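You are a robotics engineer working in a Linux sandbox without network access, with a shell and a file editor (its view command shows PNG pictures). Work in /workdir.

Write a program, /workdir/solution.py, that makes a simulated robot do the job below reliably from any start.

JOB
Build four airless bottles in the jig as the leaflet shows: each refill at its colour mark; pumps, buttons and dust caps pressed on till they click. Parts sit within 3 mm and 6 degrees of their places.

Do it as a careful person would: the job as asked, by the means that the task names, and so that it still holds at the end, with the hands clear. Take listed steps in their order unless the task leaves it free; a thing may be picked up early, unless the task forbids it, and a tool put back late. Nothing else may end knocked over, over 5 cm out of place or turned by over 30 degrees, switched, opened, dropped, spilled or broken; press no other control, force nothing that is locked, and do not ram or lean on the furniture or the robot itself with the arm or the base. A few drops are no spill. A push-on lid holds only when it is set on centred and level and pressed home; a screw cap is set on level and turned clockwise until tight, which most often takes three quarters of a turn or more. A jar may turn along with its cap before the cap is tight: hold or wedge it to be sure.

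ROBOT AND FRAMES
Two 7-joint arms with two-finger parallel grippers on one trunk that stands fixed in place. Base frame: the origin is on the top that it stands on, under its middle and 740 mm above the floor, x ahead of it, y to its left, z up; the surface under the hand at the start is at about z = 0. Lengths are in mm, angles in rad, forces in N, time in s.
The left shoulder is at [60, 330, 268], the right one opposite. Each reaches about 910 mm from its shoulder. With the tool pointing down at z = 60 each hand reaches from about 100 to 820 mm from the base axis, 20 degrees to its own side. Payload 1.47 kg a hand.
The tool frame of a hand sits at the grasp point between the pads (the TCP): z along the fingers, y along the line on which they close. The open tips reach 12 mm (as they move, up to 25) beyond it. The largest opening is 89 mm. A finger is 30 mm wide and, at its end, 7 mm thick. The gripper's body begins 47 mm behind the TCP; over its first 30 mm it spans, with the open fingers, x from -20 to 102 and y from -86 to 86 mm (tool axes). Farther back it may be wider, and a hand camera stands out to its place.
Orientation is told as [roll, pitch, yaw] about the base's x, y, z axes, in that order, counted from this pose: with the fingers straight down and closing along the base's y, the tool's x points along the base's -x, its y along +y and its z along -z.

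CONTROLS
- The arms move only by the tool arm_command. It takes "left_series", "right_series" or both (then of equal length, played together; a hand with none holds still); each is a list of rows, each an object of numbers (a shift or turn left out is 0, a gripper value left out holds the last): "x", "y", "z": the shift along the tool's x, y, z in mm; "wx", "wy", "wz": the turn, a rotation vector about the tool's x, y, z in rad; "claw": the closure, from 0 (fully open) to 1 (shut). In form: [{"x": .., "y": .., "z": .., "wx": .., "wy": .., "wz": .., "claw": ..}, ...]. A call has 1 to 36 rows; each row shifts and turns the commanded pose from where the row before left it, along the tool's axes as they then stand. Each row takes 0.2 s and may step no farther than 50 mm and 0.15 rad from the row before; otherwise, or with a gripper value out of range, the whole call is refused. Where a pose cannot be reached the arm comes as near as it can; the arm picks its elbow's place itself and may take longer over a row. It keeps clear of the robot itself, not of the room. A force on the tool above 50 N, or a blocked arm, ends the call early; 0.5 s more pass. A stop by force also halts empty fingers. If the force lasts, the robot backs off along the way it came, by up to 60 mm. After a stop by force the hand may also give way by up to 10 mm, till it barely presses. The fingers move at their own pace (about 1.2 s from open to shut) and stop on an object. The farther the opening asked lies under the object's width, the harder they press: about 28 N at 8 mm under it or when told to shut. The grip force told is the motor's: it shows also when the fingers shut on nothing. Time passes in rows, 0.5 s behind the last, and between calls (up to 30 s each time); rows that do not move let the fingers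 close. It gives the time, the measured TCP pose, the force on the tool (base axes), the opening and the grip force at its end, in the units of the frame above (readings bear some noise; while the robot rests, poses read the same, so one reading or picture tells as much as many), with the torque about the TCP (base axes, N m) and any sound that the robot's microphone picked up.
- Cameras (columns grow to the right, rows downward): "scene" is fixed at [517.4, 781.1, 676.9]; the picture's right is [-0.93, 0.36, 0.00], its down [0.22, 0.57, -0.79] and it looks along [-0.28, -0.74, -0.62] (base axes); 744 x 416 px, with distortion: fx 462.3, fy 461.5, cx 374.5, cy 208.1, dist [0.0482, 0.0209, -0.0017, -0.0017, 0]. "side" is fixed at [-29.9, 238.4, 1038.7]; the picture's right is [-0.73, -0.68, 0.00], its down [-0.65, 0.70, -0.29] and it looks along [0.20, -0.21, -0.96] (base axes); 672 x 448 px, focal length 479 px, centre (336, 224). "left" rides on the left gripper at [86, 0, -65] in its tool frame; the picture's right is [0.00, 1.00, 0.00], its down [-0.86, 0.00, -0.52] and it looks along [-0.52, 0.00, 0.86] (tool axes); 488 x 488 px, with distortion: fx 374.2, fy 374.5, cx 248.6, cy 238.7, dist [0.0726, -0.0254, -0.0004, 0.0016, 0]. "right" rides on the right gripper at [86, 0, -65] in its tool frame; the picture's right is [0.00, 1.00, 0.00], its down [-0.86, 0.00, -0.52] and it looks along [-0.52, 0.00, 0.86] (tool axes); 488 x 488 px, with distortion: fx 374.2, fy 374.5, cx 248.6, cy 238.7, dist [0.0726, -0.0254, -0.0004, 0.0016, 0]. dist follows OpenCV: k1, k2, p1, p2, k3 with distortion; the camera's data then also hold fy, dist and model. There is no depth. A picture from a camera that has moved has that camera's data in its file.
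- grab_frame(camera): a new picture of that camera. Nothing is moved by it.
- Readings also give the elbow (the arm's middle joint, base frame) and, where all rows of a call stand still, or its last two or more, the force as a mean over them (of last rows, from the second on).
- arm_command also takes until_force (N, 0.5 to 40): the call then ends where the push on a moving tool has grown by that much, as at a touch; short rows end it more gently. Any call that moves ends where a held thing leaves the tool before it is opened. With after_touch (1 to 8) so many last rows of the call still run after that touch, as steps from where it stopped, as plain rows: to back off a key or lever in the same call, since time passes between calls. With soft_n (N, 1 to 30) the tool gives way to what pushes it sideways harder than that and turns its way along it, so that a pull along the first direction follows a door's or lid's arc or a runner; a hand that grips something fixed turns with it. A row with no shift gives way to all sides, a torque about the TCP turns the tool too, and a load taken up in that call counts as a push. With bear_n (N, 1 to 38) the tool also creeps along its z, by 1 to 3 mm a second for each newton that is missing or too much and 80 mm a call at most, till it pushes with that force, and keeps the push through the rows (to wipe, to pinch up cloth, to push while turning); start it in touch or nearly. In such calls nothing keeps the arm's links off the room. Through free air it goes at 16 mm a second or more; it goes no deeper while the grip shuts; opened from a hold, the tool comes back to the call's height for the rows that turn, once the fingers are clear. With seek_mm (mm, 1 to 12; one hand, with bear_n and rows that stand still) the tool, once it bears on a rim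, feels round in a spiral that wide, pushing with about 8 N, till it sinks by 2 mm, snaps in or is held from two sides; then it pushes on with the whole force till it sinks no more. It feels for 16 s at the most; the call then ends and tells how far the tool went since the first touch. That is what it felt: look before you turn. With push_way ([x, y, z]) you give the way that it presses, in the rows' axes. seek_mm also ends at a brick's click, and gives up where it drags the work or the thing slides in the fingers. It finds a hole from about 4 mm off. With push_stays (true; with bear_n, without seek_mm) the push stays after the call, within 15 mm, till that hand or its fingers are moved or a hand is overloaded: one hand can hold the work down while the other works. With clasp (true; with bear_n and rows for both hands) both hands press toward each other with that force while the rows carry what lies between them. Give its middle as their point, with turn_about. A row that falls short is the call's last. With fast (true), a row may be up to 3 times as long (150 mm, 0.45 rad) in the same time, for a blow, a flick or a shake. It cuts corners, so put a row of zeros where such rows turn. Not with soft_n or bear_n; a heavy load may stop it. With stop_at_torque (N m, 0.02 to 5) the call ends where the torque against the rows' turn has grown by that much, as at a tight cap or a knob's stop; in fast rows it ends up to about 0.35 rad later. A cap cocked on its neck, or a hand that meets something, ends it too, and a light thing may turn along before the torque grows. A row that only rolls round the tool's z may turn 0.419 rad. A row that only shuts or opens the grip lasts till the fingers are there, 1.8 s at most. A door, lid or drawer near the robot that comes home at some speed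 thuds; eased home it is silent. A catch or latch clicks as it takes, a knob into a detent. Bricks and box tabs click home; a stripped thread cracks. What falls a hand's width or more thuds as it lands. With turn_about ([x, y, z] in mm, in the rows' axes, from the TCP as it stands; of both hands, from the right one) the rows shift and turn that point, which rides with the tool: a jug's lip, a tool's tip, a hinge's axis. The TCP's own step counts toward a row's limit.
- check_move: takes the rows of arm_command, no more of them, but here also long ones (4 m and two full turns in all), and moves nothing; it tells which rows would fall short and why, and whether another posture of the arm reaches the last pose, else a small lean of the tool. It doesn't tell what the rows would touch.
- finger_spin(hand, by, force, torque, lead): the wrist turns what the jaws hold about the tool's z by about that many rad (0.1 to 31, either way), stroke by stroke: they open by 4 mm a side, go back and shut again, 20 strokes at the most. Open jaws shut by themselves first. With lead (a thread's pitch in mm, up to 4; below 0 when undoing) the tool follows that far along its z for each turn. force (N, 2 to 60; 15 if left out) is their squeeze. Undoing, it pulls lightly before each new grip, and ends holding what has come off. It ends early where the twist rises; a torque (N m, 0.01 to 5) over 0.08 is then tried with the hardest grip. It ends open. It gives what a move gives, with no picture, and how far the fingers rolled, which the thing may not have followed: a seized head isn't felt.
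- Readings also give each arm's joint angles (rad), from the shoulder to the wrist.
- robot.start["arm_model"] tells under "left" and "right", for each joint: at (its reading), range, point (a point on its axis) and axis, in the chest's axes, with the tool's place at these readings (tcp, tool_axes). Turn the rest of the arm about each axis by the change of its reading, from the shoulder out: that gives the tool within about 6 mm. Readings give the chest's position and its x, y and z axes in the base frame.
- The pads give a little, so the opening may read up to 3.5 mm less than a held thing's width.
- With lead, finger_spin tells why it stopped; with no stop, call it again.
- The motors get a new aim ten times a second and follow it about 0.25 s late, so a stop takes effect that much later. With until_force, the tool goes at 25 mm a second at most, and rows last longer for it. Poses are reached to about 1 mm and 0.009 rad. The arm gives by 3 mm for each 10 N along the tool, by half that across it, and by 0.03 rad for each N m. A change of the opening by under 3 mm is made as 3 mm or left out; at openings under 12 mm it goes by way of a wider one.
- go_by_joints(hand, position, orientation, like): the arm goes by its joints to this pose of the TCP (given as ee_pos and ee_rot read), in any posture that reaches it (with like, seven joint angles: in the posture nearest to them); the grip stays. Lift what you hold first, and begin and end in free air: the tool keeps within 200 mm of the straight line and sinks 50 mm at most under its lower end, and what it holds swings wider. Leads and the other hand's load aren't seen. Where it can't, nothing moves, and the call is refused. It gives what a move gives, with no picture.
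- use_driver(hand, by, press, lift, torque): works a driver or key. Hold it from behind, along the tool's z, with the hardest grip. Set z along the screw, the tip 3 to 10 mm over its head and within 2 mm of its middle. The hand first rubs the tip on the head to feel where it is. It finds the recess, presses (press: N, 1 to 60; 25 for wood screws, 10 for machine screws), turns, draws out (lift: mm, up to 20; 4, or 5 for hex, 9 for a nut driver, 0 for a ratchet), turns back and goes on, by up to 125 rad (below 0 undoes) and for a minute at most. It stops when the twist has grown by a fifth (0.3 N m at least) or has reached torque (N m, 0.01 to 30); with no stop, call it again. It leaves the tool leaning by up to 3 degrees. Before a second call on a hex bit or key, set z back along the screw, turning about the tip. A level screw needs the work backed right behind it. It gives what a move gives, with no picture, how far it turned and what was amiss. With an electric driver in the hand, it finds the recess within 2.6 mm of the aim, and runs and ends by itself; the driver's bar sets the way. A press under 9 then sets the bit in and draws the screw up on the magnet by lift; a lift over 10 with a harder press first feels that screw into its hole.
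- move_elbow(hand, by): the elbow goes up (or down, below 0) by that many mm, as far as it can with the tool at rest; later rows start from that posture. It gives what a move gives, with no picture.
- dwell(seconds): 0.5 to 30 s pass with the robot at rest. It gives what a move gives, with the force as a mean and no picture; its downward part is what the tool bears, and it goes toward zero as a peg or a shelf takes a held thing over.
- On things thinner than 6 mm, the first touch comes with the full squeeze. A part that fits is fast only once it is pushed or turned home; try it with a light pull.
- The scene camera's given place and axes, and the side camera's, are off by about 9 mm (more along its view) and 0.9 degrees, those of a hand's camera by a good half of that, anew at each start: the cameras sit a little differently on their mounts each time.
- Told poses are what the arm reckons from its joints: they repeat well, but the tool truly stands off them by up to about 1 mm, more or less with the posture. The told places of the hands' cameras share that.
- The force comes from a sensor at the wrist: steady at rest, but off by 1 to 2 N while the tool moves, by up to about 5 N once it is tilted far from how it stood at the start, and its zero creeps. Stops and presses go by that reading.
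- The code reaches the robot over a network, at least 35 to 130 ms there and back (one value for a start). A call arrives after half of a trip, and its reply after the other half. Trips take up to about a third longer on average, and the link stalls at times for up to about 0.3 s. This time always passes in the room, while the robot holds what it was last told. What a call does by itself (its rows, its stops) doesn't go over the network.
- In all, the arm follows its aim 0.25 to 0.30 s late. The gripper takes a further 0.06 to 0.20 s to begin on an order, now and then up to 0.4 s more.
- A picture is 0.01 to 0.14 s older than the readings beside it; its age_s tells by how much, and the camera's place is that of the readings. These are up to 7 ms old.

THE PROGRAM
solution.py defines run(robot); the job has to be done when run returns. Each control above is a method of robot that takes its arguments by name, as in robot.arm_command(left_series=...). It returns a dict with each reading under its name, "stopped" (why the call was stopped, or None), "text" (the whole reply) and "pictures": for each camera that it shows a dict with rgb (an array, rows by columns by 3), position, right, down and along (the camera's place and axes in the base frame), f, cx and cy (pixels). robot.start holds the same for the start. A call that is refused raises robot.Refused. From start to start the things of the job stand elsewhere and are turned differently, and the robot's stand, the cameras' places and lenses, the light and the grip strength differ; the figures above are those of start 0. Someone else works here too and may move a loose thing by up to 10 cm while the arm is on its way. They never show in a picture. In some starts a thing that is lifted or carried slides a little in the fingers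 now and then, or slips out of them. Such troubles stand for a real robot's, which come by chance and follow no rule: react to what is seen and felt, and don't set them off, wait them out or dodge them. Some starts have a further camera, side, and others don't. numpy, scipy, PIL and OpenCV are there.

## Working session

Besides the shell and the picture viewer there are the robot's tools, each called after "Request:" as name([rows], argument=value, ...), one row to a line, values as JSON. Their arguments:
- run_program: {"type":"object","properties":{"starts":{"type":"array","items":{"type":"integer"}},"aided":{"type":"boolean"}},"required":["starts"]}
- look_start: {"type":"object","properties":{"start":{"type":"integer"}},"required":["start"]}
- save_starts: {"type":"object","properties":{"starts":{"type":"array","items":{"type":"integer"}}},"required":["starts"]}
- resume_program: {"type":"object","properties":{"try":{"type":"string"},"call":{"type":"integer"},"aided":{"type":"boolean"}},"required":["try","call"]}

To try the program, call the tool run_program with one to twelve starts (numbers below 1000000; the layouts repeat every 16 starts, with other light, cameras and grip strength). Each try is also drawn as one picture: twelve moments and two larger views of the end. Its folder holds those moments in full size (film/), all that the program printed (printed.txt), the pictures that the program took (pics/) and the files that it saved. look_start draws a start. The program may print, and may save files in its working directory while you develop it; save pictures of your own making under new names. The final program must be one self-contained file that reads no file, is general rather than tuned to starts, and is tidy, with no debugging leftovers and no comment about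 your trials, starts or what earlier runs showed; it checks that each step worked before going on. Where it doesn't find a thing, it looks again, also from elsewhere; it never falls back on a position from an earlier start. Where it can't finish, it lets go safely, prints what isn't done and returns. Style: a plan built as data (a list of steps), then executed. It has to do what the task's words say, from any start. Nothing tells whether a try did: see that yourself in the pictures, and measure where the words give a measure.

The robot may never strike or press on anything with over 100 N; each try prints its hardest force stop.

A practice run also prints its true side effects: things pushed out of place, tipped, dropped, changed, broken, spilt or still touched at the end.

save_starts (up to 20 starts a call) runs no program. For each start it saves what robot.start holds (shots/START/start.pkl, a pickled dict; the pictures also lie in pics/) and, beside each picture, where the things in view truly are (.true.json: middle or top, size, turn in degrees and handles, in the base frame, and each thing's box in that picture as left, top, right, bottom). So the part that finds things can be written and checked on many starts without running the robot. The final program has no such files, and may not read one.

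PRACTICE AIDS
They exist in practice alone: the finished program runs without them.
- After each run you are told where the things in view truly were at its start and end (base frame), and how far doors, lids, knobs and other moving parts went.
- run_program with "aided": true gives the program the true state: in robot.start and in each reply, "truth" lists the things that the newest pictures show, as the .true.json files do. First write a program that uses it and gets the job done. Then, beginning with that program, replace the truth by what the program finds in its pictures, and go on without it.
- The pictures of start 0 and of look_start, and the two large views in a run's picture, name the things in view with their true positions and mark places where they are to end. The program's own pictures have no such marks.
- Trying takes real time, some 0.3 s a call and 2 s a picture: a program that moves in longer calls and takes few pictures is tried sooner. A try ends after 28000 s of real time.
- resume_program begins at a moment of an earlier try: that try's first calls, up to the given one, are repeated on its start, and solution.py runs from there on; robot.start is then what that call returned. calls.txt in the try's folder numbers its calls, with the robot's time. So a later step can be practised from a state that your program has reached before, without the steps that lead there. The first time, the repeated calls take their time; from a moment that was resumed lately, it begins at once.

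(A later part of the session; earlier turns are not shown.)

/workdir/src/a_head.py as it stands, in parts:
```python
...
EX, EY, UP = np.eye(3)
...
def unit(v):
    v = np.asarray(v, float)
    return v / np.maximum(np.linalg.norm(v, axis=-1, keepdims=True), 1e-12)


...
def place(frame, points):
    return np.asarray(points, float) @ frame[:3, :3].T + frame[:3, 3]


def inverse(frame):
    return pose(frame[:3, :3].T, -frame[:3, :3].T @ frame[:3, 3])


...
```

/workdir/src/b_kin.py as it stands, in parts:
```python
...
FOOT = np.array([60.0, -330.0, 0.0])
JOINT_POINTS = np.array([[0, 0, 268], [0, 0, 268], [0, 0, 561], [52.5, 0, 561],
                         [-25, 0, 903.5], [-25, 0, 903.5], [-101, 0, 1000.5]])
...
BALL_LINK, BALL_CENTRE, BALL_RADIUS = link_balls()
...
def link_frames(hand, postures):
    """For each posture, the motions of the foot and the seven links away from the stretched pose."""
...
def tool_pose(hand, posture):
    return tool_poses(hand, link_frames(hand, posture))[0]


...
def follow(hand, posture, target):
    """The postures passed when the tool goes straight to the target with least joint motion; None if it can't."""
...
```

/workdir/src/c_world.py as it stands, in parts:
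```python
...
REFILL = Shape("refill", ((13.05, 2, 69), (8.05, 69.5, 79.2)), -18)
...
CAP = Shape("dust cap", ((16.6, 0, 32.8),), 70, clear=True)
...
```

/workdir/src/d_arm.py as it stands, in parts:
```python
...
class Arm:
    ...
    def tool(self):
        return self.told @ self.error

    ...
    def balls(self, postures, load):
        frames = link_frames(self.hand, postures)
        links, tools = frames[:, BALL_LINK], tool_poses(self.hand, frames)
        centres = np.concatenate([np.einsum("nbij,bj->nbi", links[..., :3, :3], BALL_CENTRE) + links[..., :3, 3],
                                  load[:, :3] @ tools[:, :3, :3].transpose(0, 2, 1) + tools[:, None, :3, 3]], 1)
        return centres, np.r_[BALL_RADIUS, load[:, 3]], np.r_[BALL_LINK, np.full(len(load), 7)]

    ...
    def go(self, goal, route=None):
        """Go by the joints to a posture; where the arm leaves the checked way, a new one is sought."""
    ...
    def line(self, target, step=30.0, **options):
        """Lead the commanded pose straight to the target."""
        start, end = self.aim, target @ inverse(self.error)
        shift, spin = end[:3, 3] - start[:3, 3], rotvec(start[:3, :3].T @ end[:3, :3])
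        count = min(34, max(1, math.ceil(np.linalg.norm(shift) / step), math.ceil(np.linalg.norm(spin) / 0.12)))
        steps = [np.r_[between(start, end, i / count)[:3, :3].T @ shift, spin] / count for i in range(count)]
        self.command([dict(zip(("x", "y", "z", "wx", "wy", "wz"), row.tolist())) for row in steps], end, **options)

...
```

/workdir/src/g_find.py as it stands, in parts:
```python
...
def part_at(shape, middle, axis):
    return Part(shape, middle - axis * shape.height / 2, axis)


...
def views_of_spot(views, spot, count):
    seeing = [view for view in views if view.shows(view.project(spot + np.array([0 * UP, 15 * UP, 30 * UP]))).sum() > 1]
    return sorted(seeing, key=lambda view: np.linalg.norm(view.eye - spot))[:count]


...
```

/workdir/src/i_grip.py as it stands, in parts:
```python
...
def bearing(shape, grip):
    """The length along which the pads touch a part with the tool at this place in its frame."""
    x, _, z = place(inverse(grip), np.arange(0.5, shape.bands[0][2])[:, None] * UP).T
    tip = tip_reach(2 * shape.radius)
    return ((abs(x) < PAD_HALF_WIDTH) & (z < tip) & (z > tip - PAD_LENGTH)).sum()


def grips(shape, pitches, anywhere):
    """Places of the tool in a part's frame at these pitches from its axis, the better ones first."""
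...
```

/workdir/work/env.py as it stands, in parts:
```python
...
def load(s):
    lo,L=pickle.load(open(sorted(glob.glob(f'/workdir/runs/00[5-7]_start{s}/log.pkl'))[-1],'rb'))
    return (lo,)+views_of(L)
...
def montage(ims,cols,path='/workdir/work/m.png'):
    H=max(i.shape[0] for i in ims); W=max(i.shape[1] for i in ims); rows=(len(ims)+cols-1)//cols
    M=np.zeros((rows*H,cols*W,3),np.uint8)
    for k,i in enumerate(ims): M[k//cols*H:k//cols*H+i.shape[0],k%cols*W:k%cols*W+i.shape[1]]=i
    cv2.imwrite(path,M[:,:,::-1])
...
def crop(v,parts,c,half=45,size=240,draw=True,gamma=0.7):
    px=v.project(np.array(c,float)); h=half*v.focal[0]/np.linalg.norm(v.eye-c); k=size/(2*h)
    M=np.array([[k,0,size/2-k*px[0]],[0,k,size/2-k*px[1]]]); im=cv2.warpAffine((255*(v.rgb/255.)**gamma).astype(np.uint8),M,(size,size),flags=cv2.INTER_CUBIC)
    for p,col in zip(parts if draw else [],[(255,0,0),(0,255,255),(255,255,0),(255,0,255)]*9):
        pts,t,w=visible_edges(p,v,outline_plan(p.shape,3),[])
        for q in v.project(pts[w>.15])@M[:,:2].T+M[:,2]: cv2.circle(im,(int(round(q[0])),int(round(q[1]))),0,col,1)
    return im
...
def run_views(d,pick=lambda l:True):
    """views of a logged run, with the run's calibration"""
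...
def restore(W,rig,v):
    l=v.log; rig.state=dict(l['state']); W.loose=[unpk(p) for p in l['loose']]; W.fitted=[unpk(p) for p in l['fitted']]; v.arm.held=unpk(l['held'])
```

View /workdir/work/m.png

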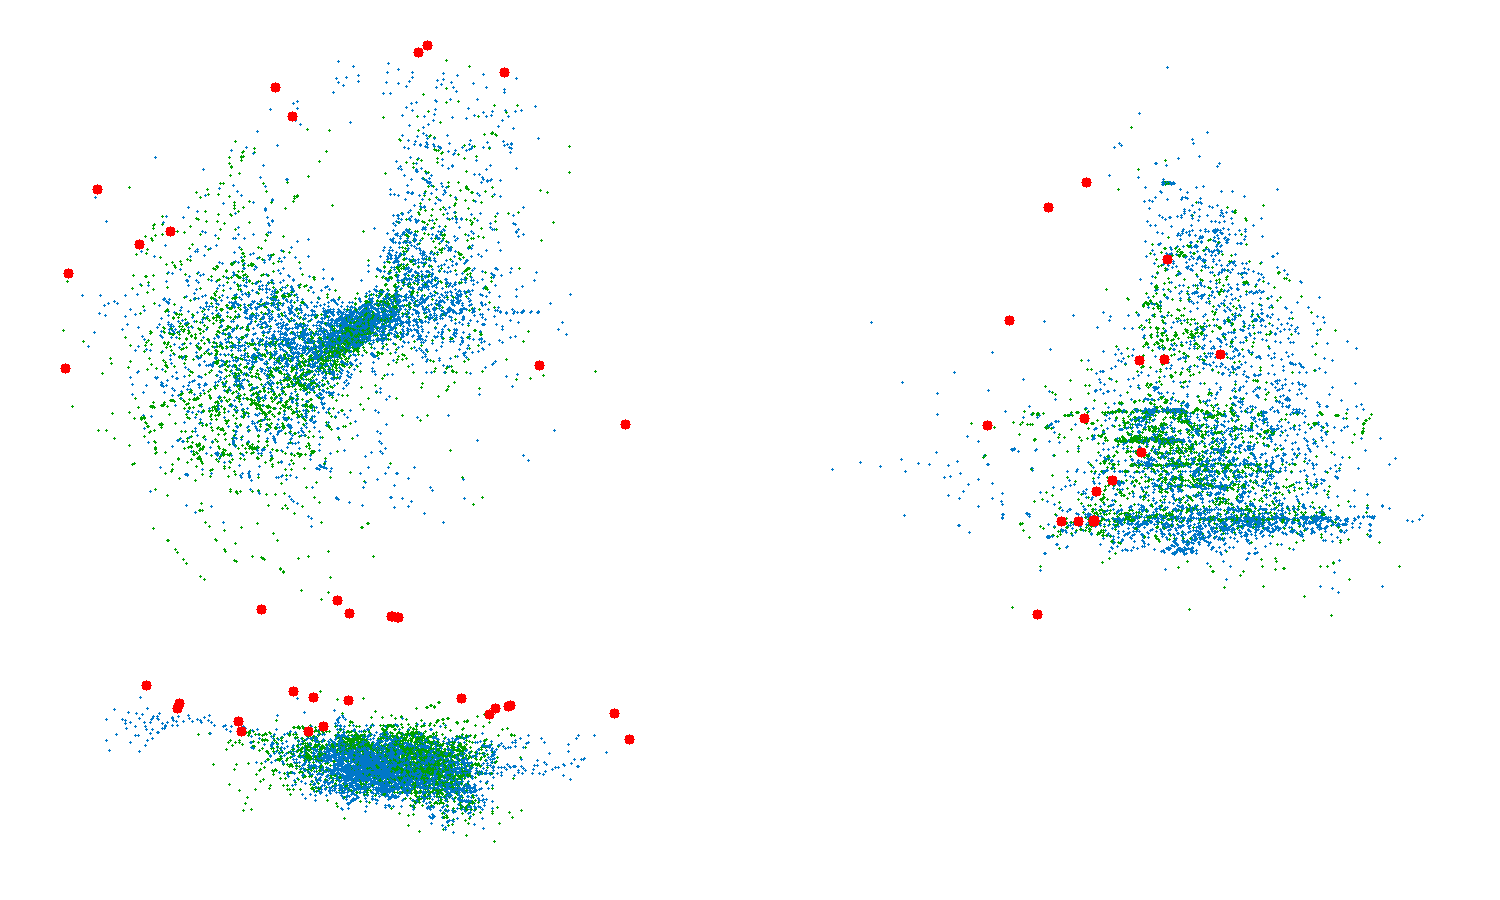

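```bash
cd /workdir && cat > work/t_like3.py <<'EOF'
exec(open('/workdir/work/env.py').read())
R=pickle.load(open('/workdir/work/like.pkl','rb'))
S=FOOT+JOINT_POINTS[0]
def el(q):
    fr=link_frames('right',q); return place(fr[:,3][0],JOINT_POINTS[3]), place(fr[0,5],JOINT_POINTS[5]), tool_pose('right',q)
rows=[]
for r in R:
    e,w,t=el(r[3]); e2,_,_=el(r[4]); line=unit(w-S); rad=e-S-line*((e-S)@line); up=unit(UP-line*line[2])
    sw=math.atan2(np.cross(up,unit(rad))@line, up@unit(rad))
    rad2=e2-S-line*((e2-S)@line); sw2=math.atan2(np.cross(up,unit(rad2))@line, up@unit(rad2))
    rows.append([np.linalg.norm(e-e2), sw, w[2]-e[2], r[3][1], np.hypot(*(w-S)[:2]), e[2], sw2-sw, r[2]=='right', t[2,3], line[2]])
A=np.array(rows); pickle.dump(A,open('/workdir/work/likeA.pkl','wb'))
for k,name,bins in ((1,'swivel',np.r_[-3.2,np.arange(-1.6,1.7,.2),3.2]),(2,'wrist over elbow',np.r_[-999,np.arange(-50,301,25),999]),(3,'j2',np.r_[np.arange(-2,-.6,.1),3]),(9,'slope',np.r_[-1,np.arange(.3,1.01,.1)])):
    print(name)
    for lo,hi in zip(bins,bins[1:]):
        m=(A[:,k]>=lo)&(A[:,k]<hi)
        if m.any(): print(f'  {lo:6.1f} n {m.sum():5d} med {np.median(A[m,0]):4.0f} p90 {np.percentile(A[m,0],90):4.0f} max {A[m,0].max():4.0f} dsw {np.median(A[m,6]):5.2f}')
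print(A[A[:,0]>40])
EOF
python3 work/t_like3.py
```

```text
swivel
    -3.2 n     4 med  134 p90  372 max  421 dsw  0.50
    -1.6 n     4 med   52 p90  111 max  123 dsw  0.22
    -1.4 n     1 med   22 p90   22 max   22 dsw  0.09
    -1.2 n     5 med   30 p90   90 max  110 dsw  0.10
    -1.0 n    14 med    3 p90   12 max   25 dsw  0.01
    -0.8 n    65 med    2 p90   10 max   24 dsw -0.00
    -0.6 n   218 med    4 p90   10 max   25 dsw -0.01
    -0.4 n   424 med    2 p90    7 max   14 dsw -0.00
    -0.2 n  3377 med    2 p90    4 max   24 dsw -0.00
    -0.0 n  3722 med    2 p90    4 max   19 dsw -0.00
     0.2 n   697 med    2 p90    7 max   20 dsw  0.00
     0.4 n   309 med    2 p90   10 max   22 dsw  0.01
     0.6 n   128 med    2 p90    9 max   29 dsw -0.00
     0.8 n    36 med   12 p90   29 max   32 dsw -0.04
     1.0 n    29 med    5 p90   22 max   33 dsw -0.02
     1.2 n     9 med   10 p90   21 max   34 dsw -0.03
     1.4 n     5 med   20 p90   31 max   37 dsw -0.07
     1.6 n    10 med   29 p90   39 max  114 dsw -0.10
wrist over elbow
  -999.0 n  6154 med    2 p90    4 max   24 dsw -0.00
   -50.0 n   625 med    2 p90    9 max   20 dsw -0.00
   -25.0 n   370 med    3 p90   10 max   21 dsw  0.00
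     0.0 n   336 med    2 p90    6 max   34 dsw -0.00
    25.0 n   273 med    2 p90    7 max   33 dsw -0.00
    50.0 n   259 med    2 p90    7 max   25 dsw  0.00
    75.0 n   182 med    2 p90    5 max   59 dsw  0.00
   100.0 n   215 med    2 p90    4 max   30 dsw  0.00
   125.0 n    80 med    3 p90    7 max   25 dsw -0.00
   150.0 n    41 med    5 p90   29 max   30 dsw  0.00
   175.0 n   479 med    1 p90    5 max   22 dsw  0.00
   200.0 n    32 med    3 p90   21 max  257 dsw  0.01
   225.0 n     7 med   10 p90   94 max  110 dsw  0.04
   250.0 n     2 med    3 p90    3 max    3 dsw -0.00
   275.0 n     1 med   10 p90   10 max   10 dsw  0.04
   300.0 n     1 med  421 p90  421 max  421 dsw  1.66
j2
    -1.9 n     1 med  421 p90  421 max  421 dsw  1.66
    -1.8 n     2 med   60 p90  103 max  114 dsw -0.20
    -1.7 n    11 med   29 p90   30 max   30 dsw -0.10
    -1.6 n     4 med   29 p90  191 max  257 dsw -0.06
    -1.5 n    17 med   18 p90   32 max   33 dsw -0.06
    -1.4 n    16 med    5 p90   28 max   34 dsw -0.00
    -1.3 n    39 med    6 p90   22 max   28 dsw  0.00
    -1.2 n    52 med    4 p90   19 max  123 dsw -0.00
    -1.1 n   166 med    3 p90   10 max   83 dsw  0.00
    -1.0 n   245 med    3 p90   12 max  110 dsw  0.00
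    -0.9 n   461 med    3 p90    8 max   29 dsw -0.00
    -0.8 n   623 med    2 p90    7 max   21 dsw -0.00
    -0.7 n  7420 med    2 p90    4 max   24 dsw -0.00
slope
    -1.0 n   881 med    2 p90    4 max   30 dsw  0.00
     0.3 n  1249 med    2 p90    4 max   14 dsw -0.00
     0.4 n  1470 med    1 p90    4 max   20 dsw -0.00
     0.5 n  1619 med    1 p90    4 max   37 dsw -0.00
     0.6 n  1311 med    2 p90    5 max   22 dsw -0.00
     0.7 n  1161 med    3 p90   10 max   59 dsw -0.00
     0.8 n   747 med    2 p90    7 max  421 dsw  0.00
     0.9 n   619 med    2 p90    5 max  114 dsw  0.00
[[ 82.51  -1.54 243.77  -1.07 189.78 448.86   0.37   1.   518.36   0.91]
 [110.49  -1.19 242.58  -0.97 102.24 475.01   0.49   1.   544.57   0.98]
 [123.25  -1.59 221.21  -1.18 247.81 419.     0.53   1.   542.87   0.83]
 [421.27  -2.67 313.75  -1.88 171.64 226.14   1.66   1.   625.64   0.85]
 [ 58.53  -1.06  81.66  -0.96 274.62 463.93   0.23   1.   465.33   0.71]
 [113.8    1.95 219.19  -1.78  99.65 255.12  -0.39   1.   323.88   0.9 ]
 [257.07  -1.81 217.3   -1.54 177.75 322.86   0.97   1.   579.92   0.84]]
```

```bash
cd /workdir
grep -n "SURE\b.*=\|LIKELY.*=" src/*.py | head -3; sed -n '/^def find_parts/,/^def views_of_spot/p' src/g_find.py; sed -n '/^def floor_cells/,/^def standing_axes/p' src/g_find.py; cat work/t_plan.py | head -50; cat > work/v_false.py <<'EOF'
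exec(open('/workdir/work/env.py').read())
W,rig,V=run_views('036',lambda l:l['n']<87)
c=np.array([3,-472,16.]); vs=views_of_spot(V,c,4)
p=part_at(CAP,c,np.array([-.47,-.88,0]))
montage([crop(v,[p],c,90,400) for v in vs],4)
EOF
python3 work/v_false.py; grep -h "look_round  \[" runs/03[0-3]_*/out.txt | sed 's/.*look_round  \[//' | awk '{gsub(/\]/,""); if ($1<95 || $1>600 || $2<-520 || $2>560) print $1,$2,$3}' | sort -n | uniq | tr '\n' ';'
```

```text
src/g_find.py:337:SURE, LIKELY = 0.64, 0.42
def find_parts(views, world, known, low=(-np.inf, -np.inf), high=(np.inf, np.inf), rests=USUAL_RESTS):
    """The parts that the views show in a region besides the known ones, and the lumps that nothing accounts for."""
    sightings = [Sighting(view, world) for view in views]
    found, fresh, rest = [], list(known), []
    for bar in (SURE, LIKELY, LIKELY, None):
        for part, sighting in itertools.product(fresh, sightings):
            sighting.strike_out(part)
        rest, fresh = lumps(sightings, floor_cells(world, low, high), world), []
        if bar is None:
            break
        best = [part for lump in rest if (part := explain(lump, sightings, world, known + found, SHAPES, rests))]
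        for part in sorted(best, key=lambda part: -part.score):
            if part.score > bar and stands_apart(part, known + found + fresh):
                fresh.append(part)
        found += fresh
    return [right_way_round(part, views, world, known + found) for part in found], rest


def stands_apart(part, others):
    return all(other.gap(part.balls()[:, :3]).min() > 0.6 * part.shape.radius for other in others)


def find_by_outline(views, world, shape, spots, bar=(SURE + LIKELY) / 2):
    """A part of this shape near one of these spots, where there is no bare ground for it to stand out from; or None."""
    sightings, others = [Sighting(view, world) for view in views], world.loose + world.fitted
    tile = np.array([(x, y, 0) for x in range(-12, 13, 3) for y in range(-12, 13, 3)])
    found = [explain(spot * [1, 1, 0] + tile, sightings, world, others, [shape], ALL_RESTS) for spot in spots]
    best = max((part for part in found if part and stands_apart(part, others)), key=lambda part: part.score, default=None)
    return right_way_round(best, views, world, others) if best and best.score > bar else None


def find_on_seat(seat, views, world):
    """The part that the views seem to show on this seat or a little above it, or None."""
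    fits = [refit(seat.carried(pose(origin=rise * UP)), views, (1.5, 1.5, 1.5, 2 + rise, 2 + rise, 0),
                  (2.5, 1.5, 1, 1), world.fitted) for rise in (0, 3, 6, 9, 13)]
    best = max(fits, key=lambda part: part.score - 0.004 * abs(part.foot[2] - seat.foot[2]))
    return best if best.score > LIKELY else None


NOZZLE_HEIGHTS = (11.2, 11.9, 12.6)


def nozzle_in(button, view, others):
    """How dark the plainest dot is that the view shows on a button's side, and at what angle in the button's frame."""
    seen, angles = refit_at_rest(button, [view], others), np.radians(np.arange(360))
    outward = axis_turns(0, angles)[:, :, 0] @ button.frame[:3, :3].T
    points = np.array([seen.at(height) + BUTTON.radius * outward for height in NOZZLE_HEIGHTS])
    pixels, ring = view.project(points), 3 * axis_turns(0, np.arange(4) * np.pi / 4)[:, None, None, :2, 0]
    around = (view.sample(view.tones, pixels + ring) + view.sample(view.tones, pixels - ring))[..., 0].min(0) / 2
    shown = view.shows(pixels) & (dot(unit(view.eye - points), outward)[..., 0] > 0.3) & (seen.score > LIKELY)
    for other in screens_of(button, [view], others):
        shown &= ~other.hides(points, view.eye)
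    darkness = ((around - view.sample(view.tones, pixels)[..., 0]) * shown).max(0)
    return darkness.max(), angles[darkness.argmax()]
def floor_cells(world, low=(-np.inf, -np.inf), high=(np.inf, np.inf)):
    low, high = np.clip([low, high], np.maximum(world.mat_low - 190, (-20, -np.inf)), world.mat_high + 190)
    x, y = np.meshgrid(*(np.arange(a, b + CELL, CELL) for a, b in zip(low, high)), indexing="ij")
    return np.stack([x, y, 0 * x], -1)


def lumps(sightings, cells, world):
    """Patches of cells over which the views agree that something is there."""
    filled = 0
    for height in (10, 21):
        points = cells + (world.floor(cells) + height)[..., None] * UP
        marked, known = sum((sighting.at(sighting.unexplained, points) for sighting in sightings),
                            np.zeros((2, *cells.shape[:2])))
        filled = np.maximum(filled, marked / (known + 0.45))
    labels, count = ndimage.label(ndimage.binary_opening(ndimage.binary_closing(filled > 0.56, np.ones((3, 3))), np.ones((4, 4))))
    return [cells[labels == i] for i in range(1, count + 1) if (labels == i).sum() * CELL ** 2 > 110]


def part_at(shape, middle, axis):
    return Part(shape, middle - axis * shape.height / 2, axis)


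def standing_axes(shape, spot, world):
exec(open('/workdir/work/env.py').read())
import os,copy
class Sim:
    class Refused(Exception): pass
    def __init__(s,st): s.start=st
    def go_by_joints(s,hand,position,orientation,like): return {hand+'_joint angles':like,hand+'_ee_pos':position,hand+'_ee_rot':orientation,'stopped':None}
D=lambda p:f"{p.shape.name}{np.int32(p.centre)}{'' if p.upright else p.axis.round(1)}"
def make(s):
    d,m,order=pickle.load(open(f'/workdir/work/cache{s}.pkl','rb')); W=World(*d); W.colours=order
    W.loose=[unpk(p) for p in pickle.load(open(f'/workdir/work/parts{s}.pkl','rb'))]
    st=pickle.load(open(f'/workdir/shots/{s}/start.pkl','rb')); rig=Rig(Sim(st),W)
    for a in rig.arms.values(): a.park()
    return W,rig
def bring(rig,seat,notes,only=None):
    W=rig.world
    for k in range(5):
        t=time.time()
        try: m=choose_move(rig,seat) if only is None else next_move(rig,[only],seat)
        except Trouble as e: notes.append(f'FAIL {e} '+' '.join(D(p) for p in ([only] if only else W.loose) if p.shape is seat.shape and p.colour==seat.colour)); return
        m,final=m; a=m.arm; q=np.array([m.above_pick,m.above_goal]); flag=''
        try:
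            a.go(m.above_pick); rig.state[a.hand+'_grip_width']=2*m.part.shape.radius; a.held=m.part.carried(inverse(m.part.frame@m.at_pick)); W.loose.remove(m.part); a.go(m.above_goal)
        except NoWay as e: flag=' NOROUTE '+str(a.held is not None)
        a.held=None
        if m.part in W.loose: W.loose.remove(m.part)
        if not final or flag or time.time()-t>12 or m.at_pick[2,2]>-.95: notes.append(f"{a.hand[0]} {D(m.part)} {'seat' if final else ('up%.0f'%np.degrees(angle(m.goal.axis,UP))) if m.goal.axis[2]>.5 else 'lay'} p{np.degrees(angle(m.at_pick[:3,2],-UP)):.0f} o{m.opening-2*m.part.shape.radius:.0f} {time.time()-t:.0f}s{flag}")
        if final: W.fitted.append(seat); return
        m.goal=part_at(m.goal.shape,np.r_[m.goal.centre[:2],10+(m.goal.shape.height/2 if m.goal.axis[2]>.5 else m.goal.shape.radius)],UP if m.goal.axis[2]>.5 else m.goal.axis); m.goal.colour=m.part.colour; m.goal.score=.8; W.loose.append(m.goal); only=only and m.goal
    notes.append('FAIL loops')
if __name__=='__main__' and len(sys.argv)>1 and sys.argv[1].isdigit():
  for s in map(int,sys.argv[1:]):
    W,rig=make(s); notes=[]
    for p in W.loose:
        if s==9 and p.shape is SHELL and not p.upright: p.foot,p.axis=p.at(74),-p.axis
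    for shape in SHAPES:
        for hole in range(4): bring(rig,seat_of(W,shape,hole),notes)
    for n in notes: print(s,n)
21.79 -411.18 15.;22.06 -411.56 15.;22.36 -411.76 15.;22.44 -411.44 15.;22.46 -411.31 15.;38.54 -496.86 15.;39.31 -497.15 15.;39.69 -498.18 15.;43.34 -498.32 15.;43.6 -498.93 15.;680.05 -103.95 15.;680.18 -103.25 15.;698.99 -104.77 16.55;
```

View /workdir/work/m.png

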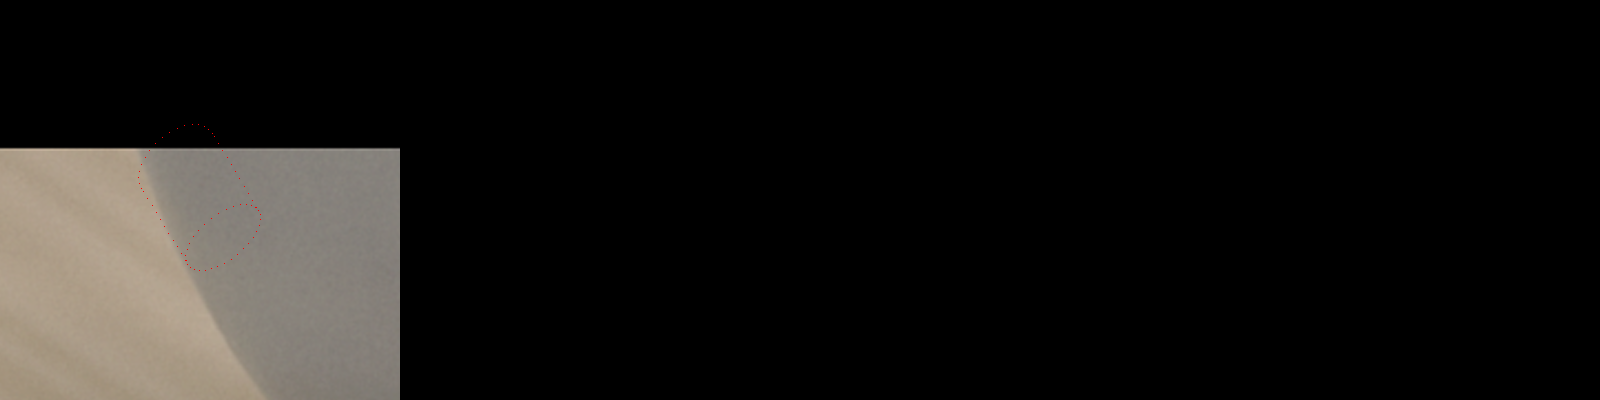

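```bash
cd /workdir && cat > work/t_short.py <<'EOF'
exec(open('/workdir/work/env.py').read())
W,rig,V=run_views('036',lambda l:246<l['n']<250)
v=V[-1]; restore(W,rig,v); a=rig.arms['left']; print(a.posture, a.tool[:3,3])
def pairs(q):
    c,r,l=a.balls(q,a.load()); c=c[0]; o=np.flatnonzero(l>4); i=np.flatnonzero(l<3)
    d=np.linalg.norm(c[o][:,None]-c[i][None],axis=-1)-r[o][:,None]-r[i][None]
    k=np.argsort(d.ravel())[:3]
    return [(round(d.ravel()[j],1), int(l[o[j//len(i)]]), (a.load()[o[j//len(i)]-len(BALL_LINK)] if l[o[j//len(i)]]==7 else BALL_CENTRE[o[j//len(i)]]).round().tolist(), int(l[i[j%len(i)]]), BALL_CENTRE[i[j%len(i)]].round().tolist()) for j in k]
print(pairs(a.posture))
T=a.tool.copy(); T[:3,3]=(170.8,372.6,100.5); p=follow('left',a.posture,T); print(p[-1]); print(pairs(p[-1]))
print('planned', pairs(np.array([ 1.11,-1.63,-0.73,2.79,-0.7,2.07,0.38])))
G=pickle.load(open('/workdir/runs/036_start216/go.pkl','rb')); print([np.round(g[2:],2) for g in G if g[0]==245])
part=[p for p in W.loose if p.colour=='green'][0]
print(bearing(REFILL, inverse(part.frame)@T))
for g in grips(REFILL,(0.2,-0.2),False)[:6]: print(g[:3,3], bearing(REFILL,g))
EOF
python3 work/t_short.py; sed -n '/^def set_down/,$p' src/j_skill.py; sed -n '/^def aim/,/^def set_down/p' src/j_skill.py
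```

```text
[ 0.9  -1.72 -0.83  2.99 -0.8   2.01  0.27] [185.16 372.74 137.7 ]
[(np.float64(36.2), 7, [0.0, 65.0, -50.0, 13.0], 1, [0.0, 0.0, 200.0]), (np.float64(36.6), 7, [-11.0, 42.0, -58.0, 14.0], 1, [0.0, 0.0, 200.0]), (np.float64(37.9), 7, [-47.0, 8.0, -93.0, 17.0], 1, [0.0, 0.0, 234.0])]
[ 0.74 -1.82 -0.97  3.11 -0.93  2.03  0.21]
[(np.float64(25.4), 7, [-47.0, 8.0, -93.0, 17.0], 1, [0.0, 0.0, 200.0]), (np.float64(25.8), 7, [0.0, 65.0, -50.0, 13.0], 0, [0.0, 0.0, 150.0]), (np.float64(27.0), 7, [-11.0, 42.0, -58.0, 14.0], 0, [0.0, 0.0, 150.0])]
planned [(np.float64(56.7), 7, [0.0, 65.0, -50.0, 13.0], 1, [0.0, 0.0, 234.0]), (np.float64(58.9), 7, [-11.0, 42.0, -58.0, 14.0], 1, [0.0, 0.0, 268.0]), (np.float64(58.9), 7, [0.0, 65.0, -50.0, 13.0], 1, [0.0, 0.0, 268.0])]
[array([[ 1.11, -1.63, -0.73,  2.79, -0.7 ,  2.07,  0.38],
       [ 1.03, -1.57, -0.72,  2.81, -0.68,  2.01,  0.31]])]
3
[ 2.95  0.   86.32] 7
[ 3.94  0.   86.32] 7
[ 4.54  0.   86.32] 7
[-2.95  0.   86.32] 7
[-3.94  0.   86.32] 7
[-4.54  0.   86.32] 7
def set_down(arm, goal, above_goal, opening):
    """Put the held part down on the mat and note how it has come to rest; a lying one still points the same way."""
    world = arm.world
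    arm.go(above_goal)
    measure_hold(arm)
    target = tool_for(arm, goal)
    arm.line(moved(target, 14 * UP), 20)
    if arm.feel_to(moved(target, -8 * UP), 3) > 16:
        raise Trouble(f"something is in the way of the {goal.shape.name}")
    part = arm.held.carried(arm.tool)
    let_go(arm, opening, CRUISE * UP)
    world.loose.append(part)
    review(arm.rig, part.centre, look_round(arm.rig, part.centre, part.axis))
    for i, seen in enumerate(world.loose):
        if (seen.shape is part.shape and seen.shape.plain and abs(seen.axis[2]) < 0.3
                and seen.axis @ part.axis < -0.8 and seen.gap(part.centre) < 10):
            world.loose[i] = seen.turned_over()


def put_aside(arm):
    """Put down whatever the hand holds."""
    held, opening = arm.held, min(arm.held.width + 12, WIDEST)
    for tilt, drop in ((0, 2), (0.3, 4), (np.pi / 2, 4), (0.8, 6)):
        goals = resting_places(arm.world, held.carried(arm.tool), tilt, drop)
        frames = np.array([goal.frame @ ROLLS @ inverse(held.frame) for goal in goals]).reshape(-1, 4, 4)
        if options := goals and approaches(arm, frames, gripper_balls(opening)):
            i, _, _, above_goal = options[0]
            return set_down(arm, goals[i // len(ROLLS)], above_goal, opening)
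    raise NoWay(f"there is no room to put the {held.shape.name} down")


def press_home(rig, seat):
    """Feel for the part on this seat with the fingertips and press on it; tells whether it clicks or sits as low as it should."""
    arm, clicks = arms_near(rig, seat.foot)[0], rig.clicks
    top = seat.at(seat.shape.bands[1][2] if seat.shape is PUMP else seat.shape.height)
    arm.reach([pose(tool_axes(yaw), top + 110 * UP) for yaw in YAWS])
    arm.set_opening({SHELL: 20, PUMP: 10}.get(seat.shape, 0))
    home = pose(arm.tool[:3, :3], top + tip_reach(arm.opening) * UP)
    if arm.feel_to(moved(home, 30 * UP)) < 2 and arm.feel_to(home) < 16:
        push(arm, home, HARDEST_PUSH if seat.shape in CLICKS else 12)
    height = arm.tool[2, 3] - home[2, 3]
    arm.line(moved(home, 85 * UP))
    return rig.clicks > clicks or -2 < height < (0.8 if seat.shape in CLICKS else 2)


def come_free(arm):
    """After a mishap: open the fingers if the part is gone or already sits in its bottle, and rise."""
    over_jig = arm.world.over_jig(arm.tool[:3, 3], 30)
    if arm.held is not None:
        part = arm.held.carried(arm.tool)
        seated = part.upright and any(np.linalg.norm(part.foot - seat_of(arm.world, part.shape, hole).foot) < 4
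                                      for hole in range(len(SLOTS)))
        if seated or abs(arm.opening - arm.held.width) > 3.5:
            arm.set_opening(max(arm.opening, arm.held.width + 6))
            arm.held = None
    lowest = (place(arm.tool, arm.load()[:, :3])[:, 2] - arm.load()[:, 3]).min()
    needed = JIG_TOP + CAP.seat + CAP.height + 20 if over_jig else CRUISE + 5
    if lowest < needed:
        with suppress(NoWay):
            arm.feel_to(moved(arm.tool, (needed - lowest) * UP), 20)
def aim(arm, seat):
    """Bring the held part over its seat, measuring both; returns the seat as the hand's camera has it."""
    aimed = seat
    for _ in range(4):
        hover = moved(tool_for(arm, aimed), (ENTRY[seat.shape] + HOVER) * UP)
        arm.line(hover, 15)
        aimed = seat.carried(pose(origin=measure_hold(arm, seat)))
        after = moved(tool_for(arm, aimed), (ENTRY[seat.shape] + HOVER) * UP)
        if np.linalg.norm(after[:3, 3] - hover[:3, 3]) < 1.5 and angle(after[:3, 2], hover[:3, 2]) < 0.03:
            return aimed
    raise Trouble(f"the {seat.shape.name} doesn't keep still in the fingers")


def push(arm, home, force):
    """Push straight down through this tool pose in small steps till it clicks, or till the force or the travel is used up."""
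    clicks, lead = arm.rig.clicks, moved(home, (arm.tool[2, 3] - home[2, 3]) * UP)
    for _ in range(40):
        offset = arm.tool[:3, 3] - home[:3, 3]
        if arm.rig.clicks > clicks or arm.force[2] > force or offset[2] < -4:
            break
        lead = moved(lead, -0.4 * offset * [1, 1, 0] - 1.5 * UP)
        arm.line(lead)
    arm.line(moved(home, (arm.tool[2, 3] - home[2, 3]) * UP), 6)


def feel_way_in(arm, target):
    """Lower the held part to the target, trying a little aside wherever it catches; returns the step aside that let it in.

    The last try is in the middle again, and more lenient: what stops a part all round is its seat.
    """
    clicks, shape = arm.rig.clicks, arm.held.shape
    for count, aside in enumerate(SIDE_STEPS):
        near_enough = NEARLY_HOME[shape] + 2.5 * (count == len(SIDE_STEPS) - 1)
        arm.line(moved(target, aside + (arm.tool[2, 3] - target[2, 3] + 2.5 * (count > 0)) * UP))
        if any(arm.feel_to(moved(target, aside), force) < near_enough or arm.rig.clicks > clicks for force in (5, 7)):
            return aside
        check_hold(arm)
        arm.line(moved(arm.tool, 1.5 * UP))
    raise Trouble(f"the {shape.name} doesn't go in")


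def insert(move, seat):
    """Put the held part on its seat and press it home; tells whether it has clicked."""
    arm, shape, clicks = move.arm, seat.shape, move.arm.rig.clicks
    arm.go(move.above_goal)
    home = tool_for(arm, aim(arm, seat))
    target = moved(home, FREE_FALL.get(shape, -1.0) * UP)
    if arm.world.room_for(moved(target, 3 * UP), gripper_balls(arm.opening)) < -2:
        raise Trouble(f"the {shape.name} has shifted too far in the fingers")
    arm.line(moved(home, (ENTRY[shape] + 4) * UP), 10)
    home = moved(home, feel_way_in(arm, target))
    if shape in CLICKS and arm.rig.clicks == clicks:
        push(arm, home, HARDEST_PUSH)
    let_go(arm, move.opening, 60 * UP)
    return arm.rig.clicks > clicks


def set_down(arm, goal, above_goal, opening):
```

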